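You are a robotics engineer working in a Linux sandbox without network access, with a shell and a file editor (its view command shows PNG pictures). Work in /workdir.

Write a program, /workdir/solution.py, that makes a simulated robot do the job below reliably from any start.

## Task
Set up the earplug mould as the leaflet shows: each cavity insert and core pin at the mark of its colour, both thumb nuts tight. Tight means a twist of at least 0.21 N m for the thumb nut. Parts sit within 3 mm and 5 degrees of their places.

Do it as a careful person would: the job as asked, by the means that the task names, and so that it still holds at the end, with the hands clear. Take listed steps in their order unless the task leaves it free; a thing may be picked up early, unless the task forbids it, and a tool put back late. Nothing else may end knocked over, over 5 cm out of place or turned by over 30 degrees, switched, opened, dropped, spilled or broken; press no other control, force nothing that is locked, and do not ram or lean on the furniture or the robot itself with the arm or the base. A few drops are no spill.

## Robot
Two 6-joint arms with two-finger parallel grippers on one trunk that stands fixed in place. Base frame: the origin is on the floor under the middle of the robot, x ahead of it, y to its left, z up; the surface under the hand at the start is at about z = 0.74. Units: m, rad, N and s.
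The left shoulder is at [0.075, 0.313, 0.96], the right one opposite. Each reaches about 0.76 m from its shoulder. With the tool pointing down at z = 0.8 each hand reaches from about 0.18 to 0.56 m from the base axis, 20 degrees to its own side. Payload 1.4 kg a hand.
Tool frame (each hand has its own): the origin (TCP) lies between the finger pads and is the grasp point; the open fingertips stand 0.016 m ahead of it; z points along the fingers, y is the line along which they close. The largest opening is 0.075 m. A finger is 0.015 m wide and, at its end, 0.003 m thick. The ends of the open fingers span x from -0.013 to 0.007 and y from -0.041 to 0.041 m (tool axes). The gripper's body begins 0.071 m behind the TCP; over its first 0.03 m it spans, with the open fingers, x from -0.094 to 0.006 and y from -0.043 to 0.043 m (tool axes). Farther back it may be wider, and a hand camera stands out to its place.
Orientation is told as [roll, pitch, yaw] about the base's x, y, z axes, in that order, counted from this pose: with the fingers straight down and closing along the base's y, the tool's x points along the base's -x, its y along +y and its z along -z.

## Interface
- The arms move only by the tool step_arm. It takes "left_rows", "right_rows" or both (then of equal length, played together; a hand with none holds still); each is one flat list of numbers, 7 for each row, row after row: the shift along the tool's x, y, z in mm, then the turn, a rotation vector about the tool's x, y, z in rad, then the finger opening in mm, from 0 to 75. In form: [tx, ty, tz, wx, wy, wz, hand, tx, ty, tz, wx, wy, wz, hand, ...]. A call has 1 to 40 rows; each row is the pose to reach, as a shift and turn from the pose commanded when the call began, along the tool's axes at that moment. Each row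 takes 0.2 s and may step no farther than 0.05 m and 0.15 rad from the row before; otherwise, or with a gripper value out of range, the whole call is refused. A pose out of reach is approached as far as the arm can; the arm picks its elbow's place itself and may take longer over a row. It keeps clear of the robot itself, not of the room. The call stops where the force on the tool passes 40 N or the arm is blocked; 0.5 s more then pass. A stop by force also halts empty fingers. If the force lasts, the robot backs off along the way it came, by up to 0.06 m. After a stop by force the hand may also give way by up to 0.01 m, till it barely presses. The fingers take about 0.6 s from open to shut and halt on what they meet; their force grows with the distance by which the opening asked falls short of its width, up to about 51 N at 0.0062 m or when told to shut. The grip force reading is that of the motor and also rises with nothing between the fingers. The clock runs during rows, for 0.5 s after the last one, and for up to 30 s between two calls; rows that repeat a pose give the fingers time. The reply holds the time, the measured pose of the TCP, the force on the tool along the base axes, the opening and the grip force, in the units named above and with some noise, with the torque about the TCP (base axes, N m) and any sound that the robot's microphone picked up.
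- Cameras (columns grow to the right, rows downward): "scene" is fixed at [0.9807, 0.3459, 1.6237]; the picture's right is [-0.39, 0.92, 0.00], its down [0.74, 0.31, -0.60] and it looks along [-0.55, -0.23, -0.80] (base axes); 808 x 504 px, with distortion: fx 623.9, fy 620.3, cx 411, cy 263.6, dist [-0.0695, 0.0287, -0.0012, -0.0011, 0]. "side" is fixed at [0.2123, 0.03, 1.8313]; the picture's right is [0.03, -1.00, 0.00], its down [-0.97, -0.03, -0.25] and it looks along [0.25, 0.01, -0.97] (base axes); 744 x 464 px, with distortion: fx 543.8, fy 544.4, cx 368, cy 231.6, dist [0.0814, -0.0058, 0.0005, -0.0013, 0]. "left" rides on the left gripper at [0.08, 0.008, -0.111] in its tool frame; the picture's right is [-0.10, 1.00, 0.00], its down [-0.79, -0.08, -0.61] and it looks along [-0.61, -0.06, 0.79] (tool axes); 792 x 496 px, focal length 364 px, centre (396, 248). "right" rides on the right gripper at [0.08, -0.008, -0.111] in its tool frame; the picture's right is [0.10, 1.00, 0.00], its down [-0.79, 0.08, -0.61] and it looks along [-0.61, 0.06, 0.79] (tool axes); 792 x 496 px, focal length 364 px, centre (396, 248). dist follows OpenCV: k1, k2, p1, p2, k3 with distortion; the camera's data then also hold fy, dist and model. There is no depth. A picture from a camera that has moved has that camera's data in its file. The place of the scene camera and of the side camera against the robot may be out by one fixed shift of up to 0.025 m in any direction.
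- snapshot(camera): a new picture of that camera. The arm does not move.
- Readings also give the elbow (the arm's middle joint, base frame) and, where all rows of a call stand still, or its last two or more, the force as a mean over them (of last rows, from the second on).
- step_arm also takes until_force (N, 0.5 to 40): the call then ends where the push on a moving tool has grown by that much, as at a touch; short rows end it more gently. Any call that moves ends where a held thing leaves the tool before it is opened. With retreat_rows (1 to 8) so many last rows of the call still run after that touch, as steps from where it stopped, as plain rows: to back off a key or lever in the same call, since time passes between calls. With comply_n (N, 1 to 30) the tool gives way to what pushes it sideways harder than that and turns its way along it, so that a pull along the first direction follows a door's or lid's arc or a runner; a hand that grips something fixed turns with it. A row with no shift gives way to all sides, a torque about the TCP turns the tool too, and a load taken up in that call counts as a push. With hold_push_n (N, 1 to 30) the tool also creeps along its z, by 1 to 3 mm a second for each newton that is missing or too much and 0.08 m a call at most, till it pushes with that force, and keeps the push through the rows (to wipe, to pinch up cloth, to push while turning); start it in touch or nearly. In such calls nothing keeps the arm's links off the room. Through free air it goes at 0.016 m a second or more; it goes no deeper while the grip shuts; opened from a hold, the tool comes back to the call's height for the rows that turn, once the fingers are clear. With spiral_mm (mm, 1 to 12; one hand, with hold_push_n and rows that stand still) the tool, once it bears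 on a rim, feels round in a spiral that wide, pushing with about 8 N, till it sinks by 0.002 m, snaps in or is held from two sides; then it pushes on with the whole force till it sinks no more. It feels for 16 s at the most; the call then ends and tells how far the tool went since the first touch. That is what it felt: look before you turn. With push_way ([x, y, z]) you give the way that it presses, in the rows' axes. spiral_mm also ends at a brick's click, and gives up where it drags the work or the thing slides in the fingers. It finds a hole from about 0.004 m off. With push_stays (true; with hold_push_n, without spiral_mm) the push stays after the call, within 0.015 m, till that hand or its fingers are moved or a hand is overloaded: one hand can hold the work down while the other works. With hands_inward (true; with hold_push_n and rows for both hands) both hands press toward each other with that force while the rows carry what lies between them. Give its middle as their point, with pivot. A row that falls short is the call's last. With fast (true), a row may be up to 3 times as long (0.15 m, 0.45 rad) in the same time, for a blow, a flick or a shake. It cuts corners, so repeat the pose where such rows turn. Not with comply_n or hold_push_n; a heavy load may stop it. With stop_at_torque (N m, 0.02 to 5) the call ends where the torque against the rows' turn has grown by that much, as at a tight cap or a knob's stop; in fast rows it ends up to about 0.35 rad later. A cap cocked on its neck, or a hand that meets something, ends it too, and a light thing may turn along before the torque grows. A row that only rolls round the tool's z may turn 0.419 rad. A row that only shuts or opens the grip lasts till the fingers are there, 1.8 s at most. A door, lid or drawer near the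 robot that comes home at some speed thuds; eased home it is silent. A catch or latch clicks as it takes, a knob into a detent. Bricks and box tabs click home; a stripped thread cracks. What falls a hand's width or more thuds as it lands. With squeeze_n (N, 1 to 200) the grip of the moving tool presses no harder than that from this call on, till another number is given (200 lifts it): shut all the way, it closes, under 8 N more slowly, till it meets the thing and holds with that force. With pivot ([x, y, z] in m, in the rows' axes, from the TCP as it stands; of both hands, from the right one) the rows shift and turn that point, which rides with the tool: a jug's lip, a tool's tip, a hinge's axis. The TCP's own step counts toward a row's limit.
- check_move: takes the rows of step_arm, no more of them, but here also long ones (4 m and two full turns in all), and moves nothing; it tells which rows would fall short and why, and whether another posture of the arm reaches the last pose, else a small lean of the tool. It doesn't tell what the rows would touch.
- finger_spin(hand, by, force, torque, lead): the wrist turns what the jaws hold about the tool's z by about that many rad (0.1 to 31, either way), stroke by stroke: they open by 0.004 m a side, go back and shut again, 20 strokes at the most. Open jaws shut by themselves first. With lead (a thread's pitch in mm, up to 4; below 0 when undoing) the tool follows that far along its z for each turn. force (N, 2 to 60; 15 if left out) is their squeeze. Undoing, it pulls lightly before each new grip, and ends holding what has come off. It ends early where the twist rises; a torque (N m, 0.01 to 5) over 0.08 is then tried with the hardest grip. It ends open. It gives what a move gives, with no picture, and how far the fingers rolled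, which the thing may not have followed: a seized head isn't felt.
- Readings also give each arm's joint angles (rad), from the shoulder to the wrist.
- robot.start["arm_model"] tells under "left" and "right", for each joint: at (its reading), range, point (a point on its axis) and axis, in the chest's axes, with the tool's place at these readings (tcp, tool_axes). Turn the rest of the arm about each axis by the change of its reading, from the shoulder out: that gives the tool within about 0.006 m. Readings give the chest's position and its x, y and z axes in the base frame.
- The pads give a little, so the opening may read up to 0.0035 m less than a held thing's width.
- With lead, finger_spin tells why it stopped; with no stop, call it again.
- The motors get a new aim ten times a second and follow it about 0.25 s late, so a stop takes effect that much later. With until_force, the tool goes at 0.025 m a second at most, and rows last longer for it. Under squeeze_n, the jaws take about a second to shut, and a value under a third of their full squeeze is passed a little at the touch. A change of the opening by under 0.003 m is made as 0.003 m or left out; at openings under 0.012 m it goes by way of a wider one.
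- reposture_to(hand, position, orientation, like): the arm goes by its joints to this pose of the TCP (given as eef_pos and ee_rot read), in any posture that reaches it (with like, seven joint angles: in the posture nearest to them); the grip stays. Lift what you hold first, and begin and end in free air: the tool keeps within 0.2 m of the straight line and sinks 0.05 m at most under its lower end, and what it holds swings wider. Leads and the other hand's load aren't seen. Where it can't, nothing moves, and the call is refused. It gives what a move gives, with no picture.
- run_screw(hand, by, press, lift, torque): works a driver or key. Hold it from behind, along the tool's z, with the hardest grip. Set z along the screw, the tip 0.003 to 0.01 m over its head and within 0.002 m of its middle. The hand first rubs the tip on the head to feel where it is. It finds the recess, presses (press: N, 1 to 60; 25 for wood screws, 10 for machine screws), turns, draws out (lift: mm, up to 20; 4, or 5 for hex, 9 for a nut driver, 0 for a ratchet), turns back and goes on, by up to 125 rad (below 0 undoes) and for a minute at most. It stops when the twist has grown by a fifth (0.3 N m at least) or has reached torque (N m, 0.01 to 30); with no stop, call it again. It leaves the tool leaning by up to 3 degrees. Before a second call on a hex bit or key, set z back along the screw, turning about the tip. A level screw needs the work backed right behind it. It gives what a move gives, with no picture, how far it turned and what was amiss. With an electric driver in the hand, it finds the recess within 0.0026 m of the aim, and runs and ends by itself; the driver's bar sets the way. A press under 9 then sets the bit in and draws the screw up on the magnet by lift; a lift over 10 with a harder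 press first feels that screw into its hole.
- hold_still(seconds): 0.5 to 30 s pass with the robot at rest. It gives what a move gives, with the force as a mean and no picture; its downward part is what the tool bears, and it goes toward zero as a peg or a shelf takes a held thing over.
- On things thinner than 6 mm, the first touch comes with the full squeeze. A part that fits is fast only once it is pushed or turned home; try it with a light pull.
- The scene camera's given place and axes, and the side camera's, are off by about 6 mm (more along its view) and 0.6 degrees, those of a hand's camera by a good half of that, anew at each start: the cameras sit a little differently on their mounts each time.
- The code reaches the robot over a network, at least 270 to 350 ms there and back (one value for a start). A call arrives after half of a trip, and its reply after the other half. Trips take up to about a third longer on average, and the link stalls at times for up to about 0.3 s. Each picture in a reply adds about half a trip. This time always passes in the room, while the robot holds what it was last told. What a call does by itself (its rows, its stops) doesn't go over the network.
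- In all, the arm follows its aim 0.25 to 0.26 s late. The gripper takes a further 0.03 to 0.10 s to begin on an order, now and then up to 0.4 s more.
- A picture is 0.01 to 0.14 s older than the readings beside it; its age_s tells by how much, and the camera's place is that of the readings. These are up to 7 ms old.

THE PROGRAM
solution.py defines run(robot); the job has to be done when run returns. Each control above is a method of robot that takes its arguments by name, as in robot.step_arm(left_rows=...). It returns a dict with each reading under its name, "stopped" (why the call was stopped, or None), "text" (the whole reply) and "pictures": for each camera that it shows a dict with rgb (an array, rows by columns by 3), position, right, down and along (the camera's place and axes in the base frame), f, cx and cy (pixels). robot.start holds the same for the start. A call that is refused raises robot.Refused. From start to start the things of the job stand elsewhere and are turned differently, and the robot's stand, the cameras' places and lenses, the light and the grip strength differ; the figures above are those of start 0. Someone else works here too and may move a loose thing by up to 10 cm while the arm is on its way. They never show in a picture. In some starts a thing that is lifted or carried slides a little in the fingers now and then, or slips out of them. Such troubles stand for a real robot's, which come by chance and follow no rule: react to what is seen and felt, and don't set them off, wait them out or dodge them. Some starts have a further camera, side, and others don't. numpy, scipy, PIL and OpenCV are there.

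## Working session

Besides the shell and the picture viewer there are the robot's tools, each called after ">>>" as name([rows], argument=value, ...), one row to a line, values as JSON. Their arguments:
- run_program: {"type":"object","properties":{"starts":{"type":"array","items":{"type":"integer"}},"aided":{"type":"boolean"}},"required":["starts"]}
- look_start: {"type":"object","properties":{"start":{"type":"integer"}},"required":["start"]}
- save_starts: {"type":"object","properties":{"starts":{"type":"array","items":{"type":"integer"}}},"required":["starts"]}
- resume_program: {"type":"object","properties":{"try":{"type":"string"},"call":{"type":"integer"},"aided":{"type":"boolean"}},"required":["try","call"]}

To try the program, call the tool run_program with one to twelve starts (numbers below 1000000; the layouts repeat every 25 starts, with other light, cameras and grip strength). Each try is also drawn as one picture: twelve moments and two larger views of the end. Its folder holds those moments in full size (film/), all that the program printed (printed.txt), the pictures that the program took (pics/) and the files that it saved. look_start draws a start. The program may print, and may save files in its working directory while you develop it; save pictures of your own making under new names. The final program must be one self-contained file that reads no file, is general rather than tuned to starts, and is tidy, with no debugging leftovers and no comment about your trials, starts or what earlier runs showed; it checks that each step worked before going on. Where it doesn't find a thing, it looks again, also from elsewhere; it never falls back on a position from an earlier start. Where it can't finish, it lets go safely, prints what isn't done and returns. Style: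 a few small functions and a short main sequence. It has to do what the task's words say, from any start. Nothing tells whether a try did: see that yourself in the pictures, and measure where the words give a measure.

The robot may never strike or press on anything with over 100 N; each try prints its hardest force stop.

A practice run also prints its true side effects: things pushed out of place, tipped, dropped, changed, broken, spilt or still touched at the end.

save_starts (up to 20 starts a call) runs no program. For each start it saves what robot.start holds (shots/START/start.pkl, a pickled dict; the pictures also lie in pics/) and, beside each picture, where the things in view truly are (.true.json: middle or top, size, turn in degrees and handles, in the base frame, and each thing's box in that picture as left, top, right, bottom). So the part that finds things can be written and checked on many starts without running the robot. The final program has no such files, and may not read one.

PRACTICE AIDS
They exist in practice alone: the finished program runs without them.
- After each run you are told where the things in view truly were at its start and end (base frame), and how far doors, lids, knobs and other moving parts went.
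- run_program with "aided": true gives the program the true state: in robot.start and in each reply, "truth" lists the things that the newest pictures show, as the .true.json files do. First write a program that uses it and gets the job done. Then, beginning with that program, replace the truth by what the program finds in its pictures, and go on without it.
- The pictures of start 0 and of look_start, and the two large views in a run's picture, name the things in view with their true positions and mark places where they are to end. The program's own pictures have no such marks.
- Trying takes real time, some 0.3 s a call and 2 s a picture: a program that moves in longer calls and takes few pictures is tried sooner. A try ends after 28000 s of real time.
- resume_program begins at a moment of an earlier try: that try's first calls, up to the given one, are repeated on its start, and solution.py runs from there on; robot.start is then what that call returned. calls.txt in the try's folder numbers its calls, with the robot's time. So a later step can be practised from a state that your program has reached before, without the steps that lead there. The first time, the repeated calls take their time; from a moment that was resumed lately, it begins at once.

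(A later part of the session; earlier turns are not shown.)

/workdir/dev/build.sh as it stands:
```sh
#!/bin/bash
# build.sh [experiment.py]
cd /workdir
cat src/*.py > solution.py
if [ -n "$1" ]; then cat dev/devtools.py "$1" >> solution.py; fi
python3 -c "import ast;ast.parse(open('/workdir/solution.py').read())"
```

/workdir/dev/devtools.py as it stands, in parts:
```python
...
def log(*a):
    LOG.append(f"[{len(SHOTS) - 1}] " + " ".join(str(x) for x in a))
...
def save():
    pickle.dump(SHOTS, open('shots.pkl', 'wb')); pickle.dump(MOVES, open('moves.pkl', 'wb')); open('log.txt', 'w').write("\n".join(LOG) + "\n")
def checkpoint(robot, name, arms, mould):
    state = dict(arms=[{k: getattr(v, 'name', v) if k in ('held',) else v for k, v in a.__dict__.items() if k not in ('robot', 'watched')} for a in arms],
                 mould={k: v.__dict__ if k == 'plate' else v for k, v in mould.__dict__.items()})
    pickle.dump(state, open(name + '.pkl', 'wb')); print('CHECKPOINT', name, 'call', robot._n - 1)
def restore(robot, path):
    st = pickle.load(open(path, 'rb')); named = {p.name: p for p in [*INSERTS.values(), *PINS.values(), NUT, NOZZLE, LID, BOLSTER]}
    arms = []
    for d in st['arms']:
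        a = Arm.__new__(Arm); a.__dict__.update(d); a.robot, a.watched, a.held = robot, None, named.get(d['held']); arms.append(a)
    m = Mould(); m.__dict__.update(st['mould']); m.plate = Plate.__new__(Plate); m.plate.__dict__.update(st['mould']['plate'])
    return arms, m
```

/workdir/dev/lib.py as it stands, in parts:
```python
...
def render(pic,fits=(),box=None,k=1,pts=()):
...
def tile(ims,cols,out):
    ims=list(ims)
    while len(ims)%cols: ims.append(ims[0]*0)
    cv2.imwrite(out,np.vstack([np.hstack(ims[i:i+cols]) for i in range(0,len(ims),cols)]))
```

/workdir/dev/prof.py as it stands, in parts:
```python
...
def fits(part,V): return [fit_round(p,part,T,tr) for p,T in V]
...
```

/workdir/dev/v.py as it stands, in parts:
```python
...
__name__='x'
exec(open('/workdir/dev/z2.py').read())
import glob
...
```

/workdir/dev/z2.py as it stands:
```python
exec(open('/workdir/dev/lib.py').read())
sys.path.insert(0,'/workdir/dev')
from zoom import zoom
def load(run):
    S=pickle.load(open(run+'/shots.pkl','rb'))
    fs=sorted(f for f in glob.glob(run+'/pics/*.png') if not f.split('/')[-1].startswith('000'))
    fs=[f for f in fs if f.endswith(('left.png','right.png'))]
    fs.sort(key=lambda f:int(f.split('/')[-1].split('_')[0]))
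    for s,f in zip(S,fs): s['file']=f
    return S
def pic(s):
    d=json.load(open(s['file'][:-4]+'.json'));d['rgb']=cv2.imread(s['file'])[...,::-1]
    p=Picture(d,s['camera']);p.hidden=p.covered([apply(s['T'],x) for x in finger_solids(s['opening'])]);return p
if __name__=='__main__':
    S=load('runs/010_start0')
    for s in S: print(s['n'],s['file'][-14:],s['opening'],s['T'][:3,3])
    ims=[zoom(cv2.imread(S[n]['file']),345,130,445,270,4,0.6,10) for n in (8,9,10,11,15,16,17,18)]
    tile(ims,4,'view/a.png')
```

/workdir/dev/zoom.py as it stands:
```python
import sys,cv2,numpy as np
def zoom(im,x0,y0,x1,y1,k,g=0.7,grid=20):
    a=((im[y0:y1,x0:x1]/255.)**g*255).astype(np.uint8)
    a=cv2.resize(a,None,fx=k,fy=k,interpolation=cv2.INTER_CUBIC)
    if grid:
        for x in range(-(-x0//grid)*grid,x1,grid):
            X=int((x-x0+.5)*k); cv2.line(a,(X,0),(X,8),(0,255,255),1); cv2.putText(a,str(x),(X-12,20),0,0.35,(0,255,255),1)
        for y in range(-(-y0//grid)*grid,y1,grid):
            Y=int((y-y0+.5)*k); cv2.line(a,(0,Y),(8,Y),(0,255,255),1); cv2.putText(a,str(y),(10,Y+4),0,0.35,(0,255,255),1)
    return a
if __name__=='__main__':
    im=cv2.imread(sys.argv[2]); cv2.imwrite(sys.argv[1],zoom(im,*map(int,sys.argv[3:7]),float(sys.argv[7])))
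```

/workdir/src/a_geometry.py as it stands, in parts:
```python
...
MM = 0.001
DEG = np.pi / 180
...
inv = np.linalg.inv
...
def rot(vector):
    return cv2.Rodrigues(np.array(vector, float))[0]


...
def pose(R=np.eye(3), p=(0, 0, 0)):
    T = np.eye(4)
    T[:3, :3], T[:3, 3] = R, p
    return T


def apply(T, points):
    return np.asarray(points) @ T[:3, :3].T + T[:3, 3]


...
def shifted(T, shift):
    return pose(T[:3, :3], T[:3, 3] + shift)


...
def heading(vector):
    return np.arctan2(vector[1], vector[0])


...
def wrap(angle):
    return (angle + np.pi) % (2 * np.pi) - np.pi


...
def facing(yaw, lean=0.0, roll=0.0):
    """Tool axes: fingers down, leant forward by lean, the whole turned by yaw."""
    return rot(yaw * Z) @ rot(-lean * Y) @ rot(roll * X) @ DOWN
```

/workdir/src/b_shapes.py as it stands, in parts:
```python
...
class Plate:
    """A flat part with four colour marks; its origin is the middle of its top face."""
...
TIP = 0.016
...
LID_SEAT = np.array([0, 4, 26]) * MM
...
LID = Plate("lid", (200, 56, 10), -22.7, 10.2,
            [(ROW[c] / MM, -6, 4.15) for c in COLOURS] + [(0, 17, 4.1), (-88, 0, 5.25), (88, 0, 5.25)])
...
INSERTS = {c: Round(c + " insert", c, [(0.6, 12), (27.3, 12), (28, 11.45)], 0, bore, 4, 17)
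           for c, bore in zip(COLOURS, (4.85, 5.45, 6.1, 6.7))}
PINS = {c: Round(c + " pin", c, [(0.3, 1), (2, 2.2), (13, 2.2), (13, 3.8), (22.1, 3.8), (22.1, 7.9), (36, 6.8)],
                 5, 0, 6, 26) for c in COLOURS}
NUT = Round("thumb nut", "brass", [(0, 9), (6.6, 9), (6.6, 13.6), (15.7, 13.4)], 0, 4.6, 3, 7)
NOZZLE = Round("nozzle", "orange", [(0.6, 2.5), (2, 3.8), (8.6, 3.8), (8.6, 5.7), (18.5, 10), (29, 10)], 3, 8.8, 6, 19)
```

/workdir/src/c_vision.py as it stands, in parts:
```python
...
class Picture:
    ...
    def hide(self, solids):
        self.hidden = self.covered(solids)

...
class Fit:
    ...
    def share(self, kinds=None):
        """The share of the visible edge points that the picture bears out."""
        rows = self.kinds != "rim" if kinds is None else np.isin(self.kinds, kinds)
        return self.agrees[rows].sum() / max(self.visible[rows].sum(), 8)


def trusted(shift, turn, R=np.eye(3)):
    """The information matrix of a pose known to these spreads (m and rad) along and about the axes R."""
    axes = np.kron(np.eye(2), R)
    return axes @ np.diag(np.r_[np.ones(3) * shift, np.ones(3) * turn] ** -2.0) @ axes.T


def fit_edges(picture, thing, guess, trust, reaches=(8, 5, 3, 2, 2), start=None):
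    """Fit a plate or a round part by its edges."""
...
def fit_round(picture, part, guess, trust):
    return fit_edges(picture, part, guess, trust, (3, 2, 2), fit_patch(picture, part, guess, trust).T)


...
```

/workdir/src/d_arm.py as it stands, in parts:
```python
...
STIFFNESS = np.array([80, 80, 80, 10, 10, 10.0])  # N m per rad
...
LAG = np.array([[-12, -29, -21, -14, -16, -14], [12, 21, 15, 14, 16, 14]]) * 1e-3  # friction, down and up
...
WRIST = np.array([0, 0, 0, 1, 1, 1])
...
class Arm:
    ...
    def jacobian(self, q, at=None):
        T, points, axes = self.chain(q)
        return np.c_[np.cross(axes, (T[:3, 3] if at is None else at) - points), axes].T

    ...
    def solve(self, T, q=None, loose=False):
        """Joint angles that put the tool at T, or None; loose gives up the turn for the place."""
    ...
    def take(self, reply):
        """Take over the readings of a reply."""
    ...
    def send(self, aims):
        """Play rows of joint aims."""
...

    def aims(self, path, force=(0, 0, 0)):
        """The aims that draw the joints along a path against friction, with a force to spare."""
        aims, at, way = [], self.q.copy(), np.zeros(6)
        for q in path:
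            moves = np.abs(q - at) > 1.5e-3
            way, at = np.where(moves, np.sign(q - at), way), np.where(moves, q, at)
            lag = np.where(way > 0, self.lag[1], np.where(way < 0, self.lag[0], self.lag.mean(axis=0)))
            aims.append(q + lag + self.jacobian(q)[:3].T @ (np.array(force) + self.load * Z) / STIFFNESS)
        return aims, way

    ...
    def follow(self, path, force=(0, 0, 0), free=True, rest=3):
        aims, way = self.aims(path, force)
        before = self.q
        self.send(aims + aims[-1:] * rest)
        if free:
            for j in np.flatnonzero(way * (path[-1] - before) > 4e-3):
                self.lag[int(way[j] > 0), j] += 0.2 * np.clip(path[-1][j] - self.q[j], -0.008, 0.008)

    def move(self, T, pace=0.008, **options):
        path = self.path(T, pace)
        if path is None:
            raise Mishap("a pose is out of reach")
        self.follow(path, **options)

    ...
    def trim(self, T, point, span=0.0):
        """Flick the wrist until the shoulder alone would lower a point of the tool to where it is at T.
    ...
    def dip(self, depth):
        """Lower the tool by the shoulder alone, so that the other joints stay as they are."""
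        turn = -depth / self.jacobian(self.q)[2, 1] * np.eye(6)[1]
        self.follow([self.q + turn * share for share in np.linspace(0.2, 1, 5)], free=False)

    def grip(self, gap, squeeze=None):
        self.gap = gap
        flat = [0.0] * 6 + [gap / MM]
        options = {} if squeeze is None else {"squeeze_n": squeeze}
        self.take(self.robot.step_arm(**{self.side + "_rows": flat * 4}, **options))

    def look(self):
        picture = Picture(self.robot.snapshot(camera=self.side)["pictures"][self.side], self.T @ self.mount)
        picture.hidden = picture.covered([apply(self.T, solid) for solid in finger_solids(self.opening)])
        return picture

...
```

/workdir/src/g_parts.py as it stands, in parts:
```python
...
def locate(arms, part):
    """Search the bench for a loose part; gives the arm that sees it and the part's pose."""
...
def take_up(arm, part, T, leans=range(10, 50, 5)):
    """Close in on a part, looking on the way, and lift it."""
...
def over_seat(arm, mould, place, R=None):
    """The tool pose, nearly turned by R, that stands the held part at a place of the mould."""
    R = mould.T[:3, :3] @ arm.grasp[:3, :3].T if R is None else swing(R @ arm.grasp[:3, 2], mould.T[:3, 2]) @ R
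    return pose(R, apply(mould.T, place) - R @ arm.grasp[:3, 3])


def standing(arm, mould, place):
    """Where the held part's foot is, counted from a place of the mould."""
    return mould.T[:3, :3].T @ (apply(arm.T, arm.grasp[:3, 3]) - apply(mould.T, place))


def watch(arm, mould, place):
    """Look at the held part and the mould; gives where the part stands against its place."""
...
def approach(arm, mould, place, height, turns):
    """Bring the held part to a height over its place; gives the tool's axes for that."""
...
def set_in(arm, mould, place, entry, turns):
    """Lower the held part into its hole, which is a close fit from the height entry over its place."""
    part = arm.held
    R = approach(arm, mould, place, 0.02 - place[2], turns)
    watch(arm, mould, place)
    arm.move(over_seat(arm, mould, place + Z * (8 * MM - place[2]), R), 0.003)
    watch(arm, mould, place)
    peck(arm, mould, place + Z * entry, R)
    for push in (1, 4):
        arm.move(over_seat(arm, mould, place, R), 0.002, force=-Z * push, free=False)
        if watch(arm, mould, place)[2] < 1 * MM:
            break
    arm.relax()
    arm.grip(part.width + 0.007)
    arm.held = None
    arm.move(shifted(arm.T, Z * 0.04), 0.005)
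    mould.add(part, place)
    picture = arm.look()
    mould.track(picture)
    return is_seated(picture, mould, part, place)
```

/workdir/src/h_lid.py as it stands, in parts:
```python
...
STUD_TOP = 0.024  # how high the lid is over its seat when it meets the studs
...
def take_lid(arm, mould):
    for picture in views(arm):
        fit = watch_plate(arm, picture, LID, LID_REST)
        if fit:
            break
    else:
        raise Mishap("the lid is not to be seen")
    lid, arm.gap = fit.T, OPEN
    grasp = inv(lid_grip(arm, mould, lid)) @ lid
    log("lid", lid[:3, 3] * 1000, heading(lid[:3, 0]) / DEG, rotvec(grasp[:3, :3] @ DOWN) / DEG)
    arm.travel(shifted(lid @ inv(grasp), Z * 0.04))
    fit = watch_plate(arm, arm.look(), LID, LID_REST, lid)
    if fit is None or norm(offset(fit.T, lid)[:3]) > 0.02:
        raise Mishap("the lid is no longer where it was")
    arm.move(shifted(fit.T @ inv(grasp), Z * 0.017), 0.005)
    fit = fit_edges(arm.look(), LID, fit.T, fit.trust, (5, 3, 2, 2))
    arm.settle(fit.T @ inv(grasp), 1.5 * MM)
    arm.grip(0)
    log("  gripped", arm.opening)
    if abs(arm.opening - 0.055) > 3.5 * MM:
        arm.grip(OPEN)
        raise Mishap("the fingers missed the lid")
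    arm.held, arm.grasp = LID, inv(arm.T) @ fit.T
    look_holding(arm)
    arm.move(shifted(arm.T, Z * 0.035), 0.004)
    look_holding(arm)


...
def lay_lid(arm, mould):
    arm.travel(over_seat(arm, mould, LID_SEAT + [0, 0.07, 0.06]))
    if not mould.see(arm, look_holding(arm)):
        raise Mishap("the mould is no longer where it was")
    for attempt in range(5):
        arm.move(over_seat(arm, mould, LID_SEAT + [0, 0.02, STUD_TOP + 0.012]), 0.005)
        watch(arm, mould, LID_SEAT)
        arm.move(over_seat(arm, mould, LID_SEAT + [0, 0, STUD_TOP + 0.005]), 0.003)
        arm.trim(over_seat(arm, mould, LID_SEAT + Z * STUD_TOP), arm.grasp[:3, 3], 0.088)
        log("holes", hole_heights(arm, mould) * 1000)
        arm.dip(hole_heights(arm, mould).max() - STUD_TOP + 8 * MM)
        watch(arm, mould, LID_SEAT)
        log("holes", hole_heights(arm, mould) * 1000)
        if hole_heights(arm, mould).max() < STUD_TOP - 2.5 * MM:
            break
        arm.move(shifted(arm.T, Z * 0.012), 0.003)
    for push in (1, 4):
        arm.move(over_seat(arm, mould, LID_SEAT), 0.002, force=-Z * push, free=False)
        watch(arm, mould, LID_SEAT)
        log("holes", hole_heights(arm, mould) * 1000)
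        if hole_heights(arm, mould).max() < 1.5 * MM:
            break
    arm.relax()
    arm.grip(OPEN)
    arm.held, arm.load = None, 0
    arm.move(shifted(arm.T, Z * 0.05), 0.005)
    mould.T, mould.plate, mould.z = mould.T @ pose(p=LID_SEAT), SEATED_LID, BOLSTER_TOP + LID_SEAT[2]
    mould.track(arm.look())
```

View /workdir/view/a.png

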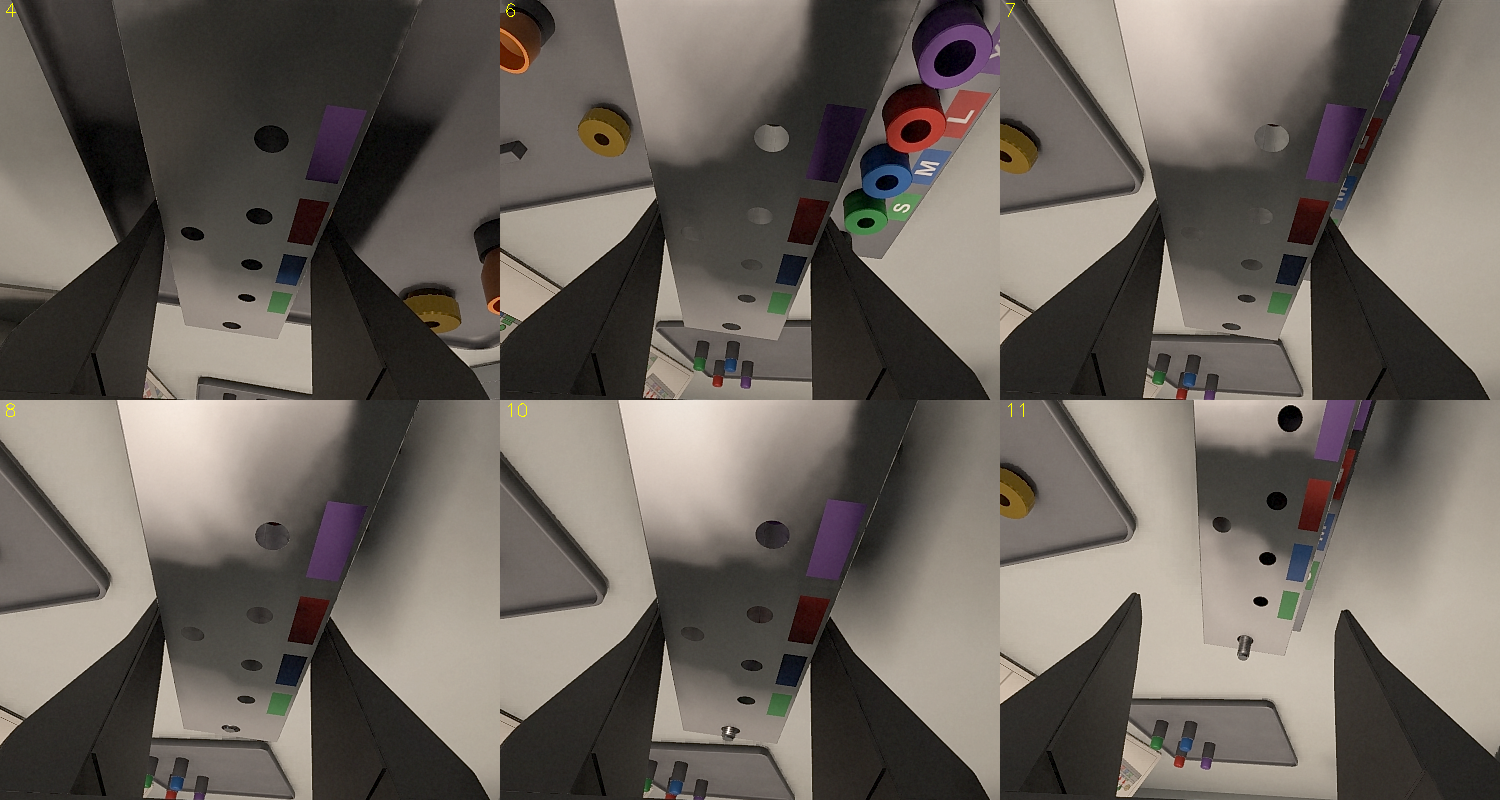

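```bash
cd /workdir && head -3 runs/018_start0/calls.txt; tail -2 runs/018_start0/calls.txt; python3 - <<'E'
p='src/d_arm.py'; s=open(p).read()
s=s.replace("""    def grip(self, gap""","""    def shake_down(self, T, push):
        \"\"\"Go down to T with a push to spare and a trembling wrist, so that a close fit does not bind.\"\"\"
        path = self.path(T, 0.0015) or [self.q]
        aims = self.aims(path + path[-1:] * 6, -Z * push)[0]
        tremor = [0.9 * np.ptp(self.lag, axis=0) * WRIST * np.sin(1.6 * i + np.arange(6) * 2.1) for i in range(len(aims))]
        self.send([aim + shake for aim, shake in zip(aims, tremor)] + aims[-1:] * 2)

    def grip(self, gap""")
open(p,'w').write(s)
p='src/g_parts.py'; s=open(p).read()
s=s.replace("        arm.move(over_seat(arm, mould, place, R), 0.002, force=-Z * push, free=False)\n","        arm.shake_down(over_seat(arm, mould, place, R), push)\n")
open(p,'w').write(s)
p='src/h_lid.py'; s=open(p).read()
s=s.replace("        arm.move(over_seat(arm, mould, LID_SEAT), 0.002, force=-Z * push, free=False)\n","        arm.shake_down(over_seat(arm, mould, LID_SEAT), push)\n")
s=s.replace("[0, 0.02, STUD_TOP + 0.012]","[0, 0.045, STUD_TOP + 0.012]").replace("arm.held, arm.grasp = LID, inv(arm.T) @ fit.T","arm.held, arm.grasp, arm.load = LID, inv(arm.T) @ fit.T, 2.9")
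open(p,'w').write(s)
E
cat > exp/e7.py <<'E'
def run(robot):
    try:
        arms, mould = restore(robot, '/workdir/runs/018_start0/lid.pkl'); left, right = arms; arm=right
        right.lag = LAG.copy()
        arm,T=locate([right,left],NUT)
        take_up(arm,NUT,T,range(0,40,5))
        place=np.array([88,0,0])*MM
        R = approach(arm, mould, place, 0.035, [0,.4,-.4])
        watch(arm,mould,place)
        arm.move(over_seat(arm, mould, place + Z * .022, R), 0.003)
        watch(arm,mould,place)
        mouth=place+Z*.014
        arm.move(over_seat(arm, mould, mouth + Z * 3 * MM, R), 0.003)
        watch(arm, mould, mouth)
        arm.trim(over_seat(arm, mould, mouth, R), arm.grasp[:3, 3])
        arm.dip(max(standing(arm, mould, mouth)[2], 0) + 7 * MM)
        watch(arm, mould, mouth)
        arm.shake_down(over_seat(arm, mould, mouth-Z*.004, R), 2)
        watch(arm, mould, mouth)
        log('grasp',arm.grasp, arm.T[:3,2])
        checkpoint(robot,'nutheld',arms,mould)
        for k in range(2):
            r=robot.finger_spin(hand='right',by=12,force=15,torque=0.3,lead=1.25)
            print(r['text']); arm.take(r); log(arm.T[:3,3]*1000, arm.T[:3,2],arm.q)
            arm.look()
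    finally: save()
E
dev/build.sh exp/e7.py
```

```text
1 3.7 s step_arm
2 4.0 s snapshot
3 4.5 s snapshot
288 521.8 s step_arm
289 522.1 s snapshot
```

>>> resume_program(try="018_start0", call=289)

```text
start 0: the program ran to its end; ended at 629 s after 30 calls; force stops 0; side effects: mould nut is still touched; picture: runs/019_start0/film.png
truly, at the start (base frame, m): mould bolster middle [0.492, 0.081, 0.773], turned -145.0 degrees; cavity insert middle [0.457, 0.294, 0.758], turned -96.0 degrees; core pin middle [0.575, 0.267, 0.764], turned -96.0 degrees; cavity insert middle [0.466, 0.39, 0.758], turned -96.0 degrees; core pin middle [0.53, 0.271, 0.764], turned -96.0 degrees; cavity insert middle [0.452, 0.246, 0.758], turned -96.0 degrees; core pin middle [0.583, 0.346, 0.764], turned -96.0 degrees; cavity insert middle [0.462, 0.342, 0.758], turned -96.0 degrees; core pin middle [0.538, 0.351, 0.764], turned -96.0 degrees; mould lid plate middle [0.566, -0.146, 0.761], turned -92.0 degrees; filling nozzle middle [0.466, -0.143, 0.76], turned -92.0 degrees; thumb nut middle [0.468, -0.083, 0.752], turned -92.0 degrees; thumb nut middle [0.463, -0.23, 0.752], turned -58.0 degrees; insert tray middle [0.514, 0.313, 0.754], turned -96.0 degrees; plate tray middle [0.516, -0.144, 0.748], turned -92.0 degrees
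truly, at the end (base frame, m): mould bolster middle [0.313, -0.047, 0.773], turned -114.0 degrees; cavity insert middle [0.331, -0.002, 0.768], turned 150.0 degrees; core pin middle [0.575, 0.267, 0.764], turned -96.0 degrees; cavity insert middle [0.318, -0.032, 0.768], turned 137.0 degrees; core pin middle [0.53, 0.271, 0.764], turned -96.0 degrees; cavity insert middle [0.305, -0.06, 0.768], turned 157.0 degrees; core pin middle [0.583, 0.346, 0.764], turned -96.0 degrees; cavity insert middle [0.292, -0.089, 0.768], turned 145.0 degrees; core pin middle [0.538, 0.351, 0.764], turned -96.0 degrees; mould lid plate middle [0.317, -0.049, 0.787], turned -114.0 degrees; filling nozzle middle [0.466, -0.143, 0.76], turned -92.0 degrees; thumb nut middle [0.468, -0.083, 0.752], turned -92.0 degrees; thumb nut middle [0.281, -0.129, 0.807], turned -133.0 degrees; plate tray middle [0.516, -0.144, 0.748], turned -92.0 degrees; insert tray middle [0.514, 0.313, 0.754], turned -96.0 degrees
CHECKPOINT nutheld call 26
time: 602.0
left_eef_pos: [0.258, 0.3978, 0.9509]
left_ee_rot: [0.012, 0.0, 0.082]
left_ft_force: [0.6, -0.6, 0.1]
left_wrist_torque: [-0.03, -0.03, -0.02]
left_finger_gap: 0.0314
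left_grasp_force: 0.0
left_joint angles: [-0.389, -0.033, 0.0, 1.974, 1.197, 1.583, -0.307]
left_elbow: [0.0701, 0.3041, 1.224]
right_eef_pos: [0.2832, -0.1376, 0.8145]
right_ee_rot: [-0.078, -0.074, -1.534]
right_ft_force: [3.8, 3.3, -0.3]
right_wrist_torque: [-0.11, 0.07, 0.04]
right_finger_gap: 0.0266
right_grasp_force: 12.8
right_joint angles: [0.504, 0.243, 0.0, 2.253, 0.749, 1.6, 2.044]
right_elbow: [0.133, -0.2602, 1.216]
chest position: [0.0, 0.0002, 0.9599]
chest axes: [[1.0, 0.0, 0.0], [0.0, 1.0, 0.0], [0.0, 0.0, 1.0]]
fingers rolled: 1.798
strokes: 5
stopped: the arm has no room for the strokes
time: 628.8
left_eef_pos: [0.2576, 0.3977, 0.9511]
left_ee_rot: [0.014, 0.0, 0.082]
left_ft_force: [0.7, 0.9, -0.7]
left_wrist_torque: [0.03, -0.05, -0.03]
left_finger_gap: 0.0314
left_grasp_force: 0.0
left_joint angles: [-0.389, -0.035, 0.0, 1.976, 1.197, 1.583, -0.307]
left_elbow: [0.0701, 0.3041, 1.224]
right_eef_pos: [0.2834, -0.1407, 0.8065]
right_ee_rot: [-0.089, -0.066, -1.552]
right_ft_force: [3.6, 2.9, -0.5]
right_wrist_torque: [-0.05, 0.02, 0.06]
right_finger_gap: 0.0266
right_grasp_force: 14.1
right_joint angles: [0.487, 0.264, 0.0, 2.269, 0.717, 1.59, 2.044]
right_elbow: [0.1389, -0.2579, 1.2151]
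chest position: [0.0, 0.0002, 0.9599]
chest axes: [[1.0, 0.0, 0.0], [0.0, 1.0, 0.0], [0.0, 0.0, 1.0]]
fingers rolled: 0.052
strokes: 3
stopped: the arm has no room for the strokes
```

```bash
cd /workdir && cut -c1-140 runs/019*/log.txt
```

```text
[2]   near thumb nut [ 484.48 -229.05  743.67] [ 0. -0.  1.] 0.71
[3]   near thumb nut [ 484.73 -229.15  742.88] [ 0.02 -0.01  1.  ] 0.7
[3]   gripped 0.0266
[4]    loose 0.69 0.85
[4]    held [ 0.07 -0.15 -0.26 -0.05 -2.08 -0.  ] 0.85
[5]    held [ 0.04 -0.02 -0.03 -0.02 -0.01 -0.  ] 0.82
[5]    track [ 1.24  1.05  0.42 -0.23  0.15 -0.84] 0.57 42
[5]   at [ 2.55  1.78 34.7 ]
[6]    held [ 0.02  0.05 -0.03 -0.02 -0.08 -0.  ] 0.8
[6]    track [ 0.45  0.27 -0.17 -0.13 -0.04  0.4 ] 0.85 30
[6]    track [ 0.54  0.24 -0.24 -0.08 -0.05  0.25] 0.81 31
[6] lost track
[6]   at [ 0.57 -1.22 18.8 ]
[7]    held [ 0.02  0.02 -0.03 -0.02 -0.06 -0.  ] 0.8
[7]    track [ 0.24  0.23 -0.65  0.   -0.12  0.01] 0.73 23
[7]    track [-0.28  0.58 -0.98  0.04 -0.15 -0.3 ] 0.67 32
[7] lost track
[7]   at [ 0.26 -0.17  1.33]
[7]    trim 1 [0.12 0.02 0.  ]
[8]    held [ 0.06 -0.06 -0.15 -0.08 -0.48 -0.  ] 0.79
[8]    track [ 0.02 -0.52 -0.65  0.14 -0.31  0.42] 1.0 23
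[8]    track [ 0.03 -0.54 -0.65  0.14 -0.31  0.39] 1.0 25
[8] lost track
[8]   at [ 1.55 -0.89 -6.74]
[9]    held [ 0.01  0.05 -0.08 -0.06 -0.29 -0.  ] 0.85
[9]    track [ 0.83 -0.03 -0.2  -0.1  -0.14  0.42] 1.0 22
[9]    track [ 0.83 -0.02 -0.21 -0.1  -0.14  0.43] 1.0 22
[9] lost track
[9]   at [-0.06 -0.36 -7.13]
[9] grasp [[-1.    0.    0.04 -0.  ]
 [-0.    1.   -0.   -0.  ]
 [-0.04 -0.   -1.    0.02]
 [ 0.    0.    0.    1.  ]] [-0.03 -0.02 -1.  ]
[9] [ 303.68 -127.82  816.24] [ 0.01 -0.04 -1.  ] [0.51 0.24 2.25 0.75 1.6  2.04]
[10] [ 304.67 -131.64  808.29] [-0.   -0.03 -1.  ] [0.49 0.26 2.27 0.72 1.59 2.04]
```

```bash
cd /workdir && cat > exp/e7.py <<'E'
def short(r): return ' | '.join(l for l in r['text'].split('\n') if l.startswith(('time','right_joint','right_wrist','right_ft','right_finger','right_eef','fingers','strokes','stopped','sound')) or not l.startswith(('left','right','chest')))
def run(robot):
    try:
        arms, mould = restore(robot, '/workdir/runs/019_start0/nutheld.pkl'); left, right = arms; arm=right
        print(short(robot.start))
        T=arm.T; arm.grip(0.036)
        arm.move(T@pose(rot(-1.4*Z)),0.025)
        print(short(arm.reply))
        for k in range(3):
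            r=robot.finger_spin(hand='right',by=[1.5,6,12][k],force=15,torque=0.3,lead=1.25)
            print(short(r)); arm.take(r); log(arm.T[:3,3]*1000, arm.T[:3,2],arm.q)
            arm.look()
    finally: save()
E
dev/build.sh exp/e7.py
```

```text
(no output)
```

>>> resume_program(try="019_start0", call=315)

```text
start 0: the program ran to its end; ended at 646 s after 8 calls; force stops 0; side effects: mould nut is still touched; picture: runs/020_start0/film.png
truly, at the start (base frame, m): mould bolster middle [0.492, 0.081, 0.773], turned -145.0 degrees; cavity insert middle [0.457, 0.294, 0.758], turned -96.0 degrees; core pin middle [0.575, 0.267, 0.764], turned -96.0 degrees; cavity insert middle [0.466, 0.39, 0.758], turned -96.0 degrees; core pin middle [0.53, 0.271, 0.764], turned -96.0 degrees; cavity insert middle [0.452, 0.246, 0.758], turned -96.0 degrees; core pin middle [0.583, 0.346, 0.764], turned -96.0 degrees; cavity insert middle [0.462, 0.342, 0.758], turned -96.0 degrees; core pin middle [0.538, 0.351, 0.764], turned -96.0 degrees; mould lid plate middle [0.566, -0.146, 0.761], turned -92.0 degrees; filling nozzle middle [0.466, -0.143, 0.76], turned -92.0 degrees; thumb nut middle [0.468, -0.083, 0.752], turned -92.0 degrees; thumb nut middle [0.463, -0.23, 0.752], turned -58.0 degrees; insert tray middle [0.514, 0.313, 0.754], turned -96.0 degrees; plate tray middle [0.516, -0.144, 0.748], turned -92.0 degrees
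truly, at the end (base frame, m): mould bolster middle [0.313, -0.047, 0.773], turned -114.0 degrees; core pin middle [0.575, 0.267, 0.764], turned -96.0 degrees; core pin middle [0.53, 0.271, 0.764], turned -96.0 degrees; cavity insert middle [0.305, -0.06, 0.768], turned 157.0 degrees; core pin middle [0.583, 0.346, 0.764], turned -96.0 degrees; cavity insert middle [0.292, -0.089, 0.768], turned 145.0 degrees; core pin middle [0.538, 0.351, 0.764], turned -96.0 degrees; mould lid plate middle [0.317, -0.049, 0.787], turned -114.0 degrees; filling nozzle middle [0.466, -0.143, 0.76], turned -92.0 degrees; thumb nut middle [0.468, -0.083, 0.752], turned -92.0 degrees; thumb nut middle [0.281, -0.129, 0.807], turned 131.0 degrees; plate tray middle [0.516, -0.144, 0.748], turned -92.0 degrees; insert tray middle [0.514, 0.313, 0.754], turned -96.0 degrees
taken
time: 578.0 | right_eef_pos: [0.2836, -0.1376, 0.8246] | right_ft_force: [3.3, 1.6, -1.2] | right_wrist_torque: [-0.08, 0.0, -0.07] | right_finger_gap: 0.0366 | right_joint angles: [0.766, 0.337, 0.0, 2.091, 0.819, 1.548, -1.25]
time: 585.5 | right_eef_pos: [0.2826, -0.1358, 0.8272] | right_ft_force: [-2.7, -2.2, 0.0] | right_wrist_torque: [0.01, -0.04, 0.04] | right_finger_gap: 0.0424 | right_joint angles: [0.618, 0.422, 0.0, 1.965, 0.834, 1.559, 0.07] | fingers rolled: 1.501 | strokes: 2
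time: 618.1 | right_eef_pos: [0.2821, -0.1312, 0.8158] | right_ft_force: [2.8, 3.2, -0.5] | right_wrist_torque: [0.0, -0.21, 0.1] | right_finger_gap: 0.0274 | right_joint angles: [0.492, 0.304, 0.0, 2.178, 0.777, 1.567, 1.733] | fingers rolled: 2.094 | strokes: 5 | stopped: the arm has no room for the strokes
time: 645.0 | right_eef_pos: [0.2832, -0.1352, 0.808] | right_ft_force: [2.8, 3.9, -0.1] | right_wrist_torque: [-0.06, 0.01, 0.0] | right_finger_gap: 0.0272 | right_joint angles: [0.494, 0.274, 0.0, 2.251, 0.731, 1.569, 2.046] | fingers rolled: 0.052 | strokes: 3 | stopped: the arm has no room for the strokes
```

```bash
cd /workdir && python3 - <<'E'
p='src/d_arm.py'; s=open(p).read()
s=s.replace("""    def aims(self, path, force=(0, 0, 0)):
        \"\"\"The aims that draw the joints along a path against friction, with a force to spare.\"\"\"
""","""    def aims(self, path, force=(0, 0, 0), twist=0.0):
        \"\"\"The aims that draw the joints along a path against friction, with a force and a twist to spare.\"\"\"
        wrench = np.r_[force + self.load * Z, twist * Z]
""").replace("self.jacobian(q)[:3].T @ (np.array(force) + self.load * Z) / STIFFNESS","self.jacobian(q).T @ wrench / STIFFNESS")
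open(p,'w').write(s)
E
cat > exp/e7.py <<'E'
def spin_path(arm, centre, yaw, count):
    start = heading(-arm.T[:3, 0]); q=arm.q; path=[]
    for a in np.linspace(start, start+wrap(yaw-start) if 0 else yaw, count+1)[1:]:
        q=arm.solve(pose(facing(a),centre),q,loose=True); path.append(q)
    return path
def wrench(arm, aim):
    tau=(aim-arm.q-arm.lag.mean(0))*STIFFNESS
    return tau
def run(robot):
    try:
        arms, mould = restore(robot, '/workdir/runs/019_start0/nutheld.pkl'); left, right = arms; arm=right
        N=arm.T@arm.grasp; N=pose(p=N[:3,3]); arm.held=None
        natural=heading(N[:3,3]-arm.points[0])
        for k in range(14):
            arm.grip(0.044,8)
            centre=apply(N,Z*(NUT.grip+TIP))
            arm.follow(spin_path(arm,centre,natural+1.6,24),free=False,rest=2)
            fit=fit_round(arm.look(),NUT,N,trusted(np.array([2,2,1])*MM,1*DEG))
            log('nut',fit.T[:3,3]*1000,fit.T[:3,2],round(fit.share(),2),'tool',(arm.T[:3,3]-centre)*1000, arm.q[5])
            N=pose(p=fit.T[:3,3]); centre=apply(N,Z*(NUT.grip+TIP))
            arm.grip(0,8); log(' grip',arm.opening,arm.reply['right_grasp_force'])
            out=[]
            for yaw in (natural,natural-1.6):
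                path=spin_path(arm,centre-Z*.001,yaw,12); aims=arm.aims(path)[0]; arm.send(aims+aims[-1:])
                log('   tau',wrench(arm,aims[-1]),(arm.T[:3,3]-centre)*1000, arm.reply['right_wrist_torque'], arm.reply.get('sound'))
            N=shifted(N,-Z*.0006)
            if wrench(arm,aims[-1])[5]>.26: break
        checkpoint(robot,'nutdown',arms,mould)
    finally: save()
E
dev/build.sh exp/e7.py
```

```text
(no output)
```

>>> resume_program(try="019_start0", call=315)

```text
start 0: the program ran to its end; ended at 610 s after 12 calls; force stops 0; side effects: mould nut is still touched; picture: runs/021_start0/film.png
truly, at the start (base frame, m): mould bolster middle [0.492, 0.081, 0.773], turned -145.0 degrees; cavity insert middle [0.457, 0.294, 0.758], turned -96.0 degrees; core pin middle [0.575, 0.267, 0.764], turned -96.0 degrees; cavity insert middle [0.466, 0.39, 0.758], turned -96.0 degrees; core pin middle [0.53, 0.271, 0.764], turned -96.0 degrees; cavity insert middle [0.452, 0.246, 0.758], turned -96.0 degrees; core pin middle [0.583, 0.346, 0.764], turned -96.0 degrees; cavity insert middle [0.462, 0.342, 0.758], turned -96.0 degrees; core pin middle [0.538, 0.351, 0.764], turned -96.0 degrees; mould lid plate middle [0.566, -0.146, 0.761], turned -92.0 degrees; filling nozzle middle [0.466, -0.143, 0.76], turned -92.0 degrees; thumb nut middle [0.468, -0.083, 0.752], turned -92.0 degrees; thumb nut middle [0.463, -0.23, 0.752], turned -58.0 degrees; insert tray middle [0.514, 0.313, 0.754], turned -96.0 degrees; plate tray middle [0.516, -0.144, 0.748], turned -92.0 degrees
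truly, at the end (base frame, m): mould bolster middle [0.313, -0.047, 0.773], turned -114.0 degrees; core pin middle [0.575, 0.267, 0.764], turned -96.0 degrees; cavity insert middle [0.318, -0.032, 0.768], turned 137.0 degrees; core pin middle [0.53, 0.271, 0.764], turned -96.0 degrees; cavity insert middle [0.305, -0.06, 0.768], turned 157.0 degrees; core pin middle [0.583, 0.346, 0.764], turned -96.0 degrees; cavity insert middle [0.292, -0.089, 0.768], turned 145.0 degrees; core pin middle [0.538, 0.351, 0.764], turned -96.0 degrees; mould lid plate middle [0.317, -0.049, 0.787], turned -114.0 degrees; filling nozzle middle [0.466, -0.143, 0.76], turned -92.0 degrees; thumb nut middle [0.468, -0.083, 0.752], turned -92.0 degrees; thumb nut middle [0.281, -0.129, 0.806], turned -40.0 degrees; plate tray middle [0.516, -0.144, 0.748], turned -92.0 degrees; insert tray middle [0.514, 0.313, 0.754], turned -96.0 degrees
CHECKPOINT nutdown call 12
```

```bash
cd /workdir && cut -c1-140 runs/021*/log.txt
```

```text
[0] nut [ 301.47 -125.62  799.83] [ 0.01 -0.01  1.  ] 0.69 tool [-0.02  1.6   2.26] -1.4344138151929278
[0]  grip 0.027 10.5
[0]    tau [-1.07  2.26 -0.52  0.04  0.2   0.23] [1.   1.59 1.35] [0.1, 0.02, 0.07] None
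[0]    tau [-0.91 -1.55  1.34 -0.07 -0.21  0.23] [2.38 0.09 1.  ] [0.08, -0.09, 0.06] None
[1] nut [ 301.22 -126.17  798.98] [-0.01 -0.01  1.  ] 0.72 tool [-0.87  1.15  1.82] -1.4337112392648097
[1]  grip 0.0268 9.0
[1]    tau [-1.09  2.28 -0.4   0.04  0.21  0.22] [1.25 2.21 1.65] [0.13, 0.17, 0.1] None
[1]    tau [-0.69 -1.54  1.32 -0.04 -0.15  0.28] [2.8  0.5  1.24] [-0.07, -0.1, 0.07] None
```

```bash
cd /workdir && python3 - <<'E'
p='exp/e7.py'; s=open(p).read()
s=s.replace("arm.send(aims+aims[-1:])","arm.send(aims+aims[-1:]*2)").replace(">.26: break",">.4: break")
open(p,'w').write(s)
E
dev/build.sh exp/e7.py
```

```text
(no output)
```

>>> resume_program(try="019_start0", call=315)

```text
start 0: the program crashed; ended at 826 s after 80 calls; force stops 0; side effects: none; picture: runs/022_start0/film.png
truly, at the start (base frame, m): mould bolster middle [0.492, 0.081, 0.773], turned -145.0 degrees; cavity insert middle [0.457, 0.294, 0.758], turned -96.0 degrees; core pin middle [0.575, 0.267, 0.764], turned -96.0 degrees; cavity insert middle [0.466, 0.39, 0.758], turned -96.0 degrees; core pin middle [0.53, 0.271, 0.764], turned -96.0 degrees; cavity insert middle [0.452, 0.246, 0.758], turned -96.0 degrees; core pin middle [0.583, 0.346, 0.764], turned -96.0 degrees; cavity insert middle [0.462, 0.342, 0.758], turned -96.0 degrees; core pin middle [0.538, 0.351, 0.764], turned -96.0 degrees; mould lid plate middle [0.566, -0.146, 0.761], turned -92.0 degrees; filling nozzle middle [0.466, -0.143, 0.76], turned -92.0 degrees; thumb nut middle [0.468, -0.083, 0.752], turned -92.0 degrees; thumb nut middle [0.463, -0.23, 0.752], turned -58.0 degrees; insert tray middle [0.514, 0.313, 0.754], turned -96.0 degrees; plate tray middle [0.516, -0.144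, 0.748], turned -92.0 degrees
truly, at the end (base frame, m): mould bolster middle [0.313, -0.047, 0.773], turned -114.0 degrees; core pin middle [0.575, 0.267, 0.764], turned -96.0 degrees; core pin middle [0.53, 0.271, 0.764], turned -96.0 degrees; core pin middle [0.583, 0.346, 0.764], turned -96.0 degrees; cavity insert middle [0.292, -0.089, 0.768], turned 145.0 degrees; core pin middle [0.538, 0.351, 0.764], turned -96.0 degrees; mould lid plate middle [0.317, -0.049, 0.787], turned -114.0 degrees; filling nozzle middle [0.466, -0.143, 0.76], turned -92.0 degrees; thumb nut middle [0.468, -0.083, 0.752], turned -92.0 degrees; thumb nut middle [0.281, -0.129, 0.8], turned -47.0 degrees; plate tray middle [0.516, -0.144, 0.748], turned -92.0 degrees; insert tray middle [0.514, 0.313, 0.754], turned -96.0 degrees
Traceback (most recent call last):
  File "solution.py", line 1269, in run
    path=spin_path(arm,centre-Z*.001,yaw,12); aims=arm.aims(path)[0]; arm.send(aims+aims[-1:]*2)
                                                                      ~~~~~~~~^^^^^^^^^^^^^^^^^^
  File "solution.py", line 594, in send
    raise Mishap(f"the {self.side} arm stopped: {reason}")
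<run_path>.Mishap: the right arm stopped: stopped in row 5 (right hand): the held thing left the tool; the commanded pose is now the measured one
```

```bash
cd /workdir && grep -v grip runs/022*/log.txt | cut -c1-110
```

```text
[0] nut [ 301.56 -125.55  799.72] [ 0.   -0.01  1.  ] 0.72 tool [0.07 1.38 2.37] -1.439352756007255
[0]    tau [-1.    2.31 -0.43  0.03  0.21  0.22] [1.22 1.84 1.75] [0.19, 0.06, 0.06] None
[0]    tau [-0.84 -1.37  1.24 -0.07 -0.22  0.22] [ 2.41 -0.3   1.33] [0.04, -0.1, 0.1] None
[1] nut [ 300.89 -125.82  798.71] [ 0.   -0.01  1.  ] 0.78 tool [-0.8   1.15  2.31] -1.4373025658340692
[1]    tau [-0.84  2.51 -0.63  0.08  0.23  0.21] [1.71 1.84 1.83] [0.15, 0.01, 0.09] None
[1]    tau [-0.69 -1.33  1.14 -0.04 -0.18  0.19] [ 2.83 -0.03  1.39] [-0.06, -0.06, 0.1] None
[2] nut [ 301.5  -125.62  798.83] [ 0.01 -0.02  1.  ] 0.71 tool [0.69 1.08 2.07] -1.4409595244776792
[2]    tau [-0.87  2.22 -0.71  0.08  0.24  0.22] [0.92 1.61 0.64] [0.13, 0.04, 0.09] None
[2]    tau [-0.57 -1.79  1.28 -0.04 -0.15  0.26] [ 2.51 -0.14  0.27] [0.04, -0.14, 0.1] None
[3] nut [ 301.27 -126.09  798.  ] [ 0.   -0.01  1.  ] 0.73 tool [0.28 1.07 1.98] -1.4438507991553917
[3]    tau [-0.71  2.18 -0.31  0.02  0.26  0.21] [1.3  1.6  1.59] [0.16, 0.04, 0.04] None
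[3]    tau [-0.84 -1.56  1.34 -0.05 -0.16  0.22] [2.48 0.81 1.16] [0.0, -0.12, 0.06] None
[4] nut [ 301.51 -125.93  797.5 ] [ 0.01 -0.01  1.  ] 0.74 tool [0.09 0.3  2.37] -1.4389273452961577
[4]    tau [-0.81  2.27 -0.59  0.06  0.27  0.23] [0.98 1.78 1.14] [0.18, 0.07, 0.08] None
[4]    tau [-0.81 -1.53  1.14 -0.03 -0.16  0.23] [2.17 0.52 0.78] [0.08, -0.16, 0.09] None
[5] nut [ 301.4  -125.82  797.16] [ 0.01 -0.01  1.  ] 0.67 tool [0.2 0.8 1.4] -1.4440379258315534
[5]    tau [-0.93  2.18 -0.68  0.06  0.24  0.22] [0.48 1.52 0.63] [0.17, 0.11, 0.08] None
[5]    tau [-0.76 -1.47  0.81  0.04 -0.16  0.26] [2.32 0.38 0.13] [-0.04, -0.07, 0.08] None
[6] nut [ 301.64 -125.8   796.71] [ 0.01 -0.01  1.  ] 0.72 tool [-0.39  1.03  0.98] -1.4363063109716867
[6]    tau [-0.9   2.11 -0.71  0.09  0.24  0.18] [0.84 1.88 0.21] [0.19, 0.06, 0.09] None
[6]    tau [-0.59 -1.64  0.99 -0.   -0.14  0.24] [ 2.22 -0.02  0.06] [-0.02, -0.08, 0.04] None
[7] nut [ 301.59 -125.91  796.  ] [ 0.01 -0.01  1.  ] 0.67 tool [0.25 1.38 2.04] -1.440940873046446
[7]    tau [-0.87  2.5  -0.89  0.06  0.25  0.21] [0.22 1.34 1.28] [0.13, 0.08, 0.08] None
[7]    tau [-0.83 -1.48  1.05 -0.01 -0.14  0.28] [1.91 0.9  0.81] [0.03, -0.15, 0.1] None
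[8] nut [ 301.2  -126.14  794.64] [ 0.   -0.01  1.  ] 0.74 tool [-0.58  0.53  1.32] -1.43780320272604
[8]    tau [-0.83  2.37 -0.55  0.03  0.26  0.19] [0.8  1.73 1.69] [0.12, 0.06, 0.06] None
[8]    tau [-0.66 -1.82  1.58 -0.08 -0.1   0.27] [2.4  1.09 1.11] [0.03, -0.18, 0.08] None
[9] nut [ 301.01 -125.71  794.05] [ 0.   -0.01  1.  ] 0.7 tool [-0.76 -0.06  1.49] -1.436975085598369
[9]    tau [-0.69  2.29 -0.61  0.05  0.26  0.21] [1.08 1.31 1.19] [0.15, 0.09, 0.06] None
[9]    tau [-0.82 -1.93  1.65 -0.08 -0.17  0.27] [2.76 0.61 0.62] [0.02, -0.14, 0.09] None
[10] nut [ 301.61 -125.63  794.06] [ 0.   -0.01  1.  ] 0.69 tool [0.55 1.89 1.96] -1.4395753086212266
[10]    tau [-0.81  1.93 -0.53  0.07  0.26  0.21] [0.99 1.77 0.03] [0.15, 0.07, 0.11] None
[10]    tau [-0.75 -1.66  0.89  0.02 -0.18  0.21] [ 2.35 -0.03 -0.39] [0.06, -0.16, 0.08] None
[11] nut [ 301.45 -126.13  793.48] [ 0.01 -0.01  1.  ] 0.73 tool [-1.08  1.06  1.64] -1.436910014433991
[11]    tau [-0.83  2.16 -0.44  0.03  0.26  0.22] [0.98 1.81 1.15] [0.2, 0.06, 0.08] None
[11]    tau [-0.72 -1.54  1.1   0.01 -0.14  0.38] [2.29 0.51 0.73] [0.02, -0.1, 0.22] None
[12] nut [ 301.64 -126.3   792.84] [ 0.01 -0.01  1.  ] 0.78 tool [-0.    0.2   1.26] -1.4420698409033563
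[12]    tau [-1.07  1.63 -1.2  -0.31  0.24  0.18] [-9.52 -4.81 -0.61] [0.07, -0.09, 0.11] None
```

```bash
cd /workdir && cat > dev/vt.py <<'E'
# vt.py run box n... : mould tracking overlays (and held part)
__name__='x'
exec(open('/workdir/dev/z2.py').read())
run=glob.glob('/workdir/runs/'+sys.argv[1]+'*')[0]
S=load(run)
def loadfix(S):
    fs=sorted(glob.glob(run+'/pics/*.png'));fs=[f for f in fs if f.endswith(('left.png','right.png')) and not f.split('/')[-1].startswith('000')]
    fs.sort(key=lambda f:int(f.split('/')[-1].split('_')[0]))
    for s,f in zip(S,fs[-len(S):]): s['file']=f
loadfix(S)
box=[int(v) for v in sys.argv[2].split(',')]
named = {p.name: p for p in [*INSERTS.values(), *PINS.values(), NUT, NOZZLE, LID]}
ims=[]
for n in map(int,sys.argv[3:]):
    s=S[n];p=pic(s);fits=[]
    if s['held']:
        g=S[n+1]['grasp'] if n+1<len(S) else s['grasp']
        f=fit_edges(p,named[s['held']],s['T']@g,trusted(.3*MM,.3*DEG),(2,2));fits.append(f);p.hide([apply(f.T,named[s['held']].body)])
    T,pl,tr=(S[n+1] if n+1<len(S) else s)['mould'];P=Plate.__new__(Plate);P.__dict__.update(pl)
    fits.append(fit_edges(p,P,T,tr,(3,2,2)))
    im=render(p,fits,box[:4],box[4]/10);cv2.putText(im,str(n),(4,16),0,0.6,(0,255,255),1);ims.append(im)
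tile(ims,min(box[5],len(ims)),'/workdir/view/a.png')
E
ls runs/019_start0/pics | head -20; python3 dev/vt.py 019 270,60,530,330,16,4 4 5 7 8
```

```text
335_right.json
335_right.png
337_right.json
337_right.png
339_right.json
339_right.png
341_right.json
341_right.png
344_right.json
344_right.png
351_right.json
351_right.png
353_right.json
353_right.png
355_right.json
355_right.png
357_right.json
357_right.png
361_right.json
361_right.png
```

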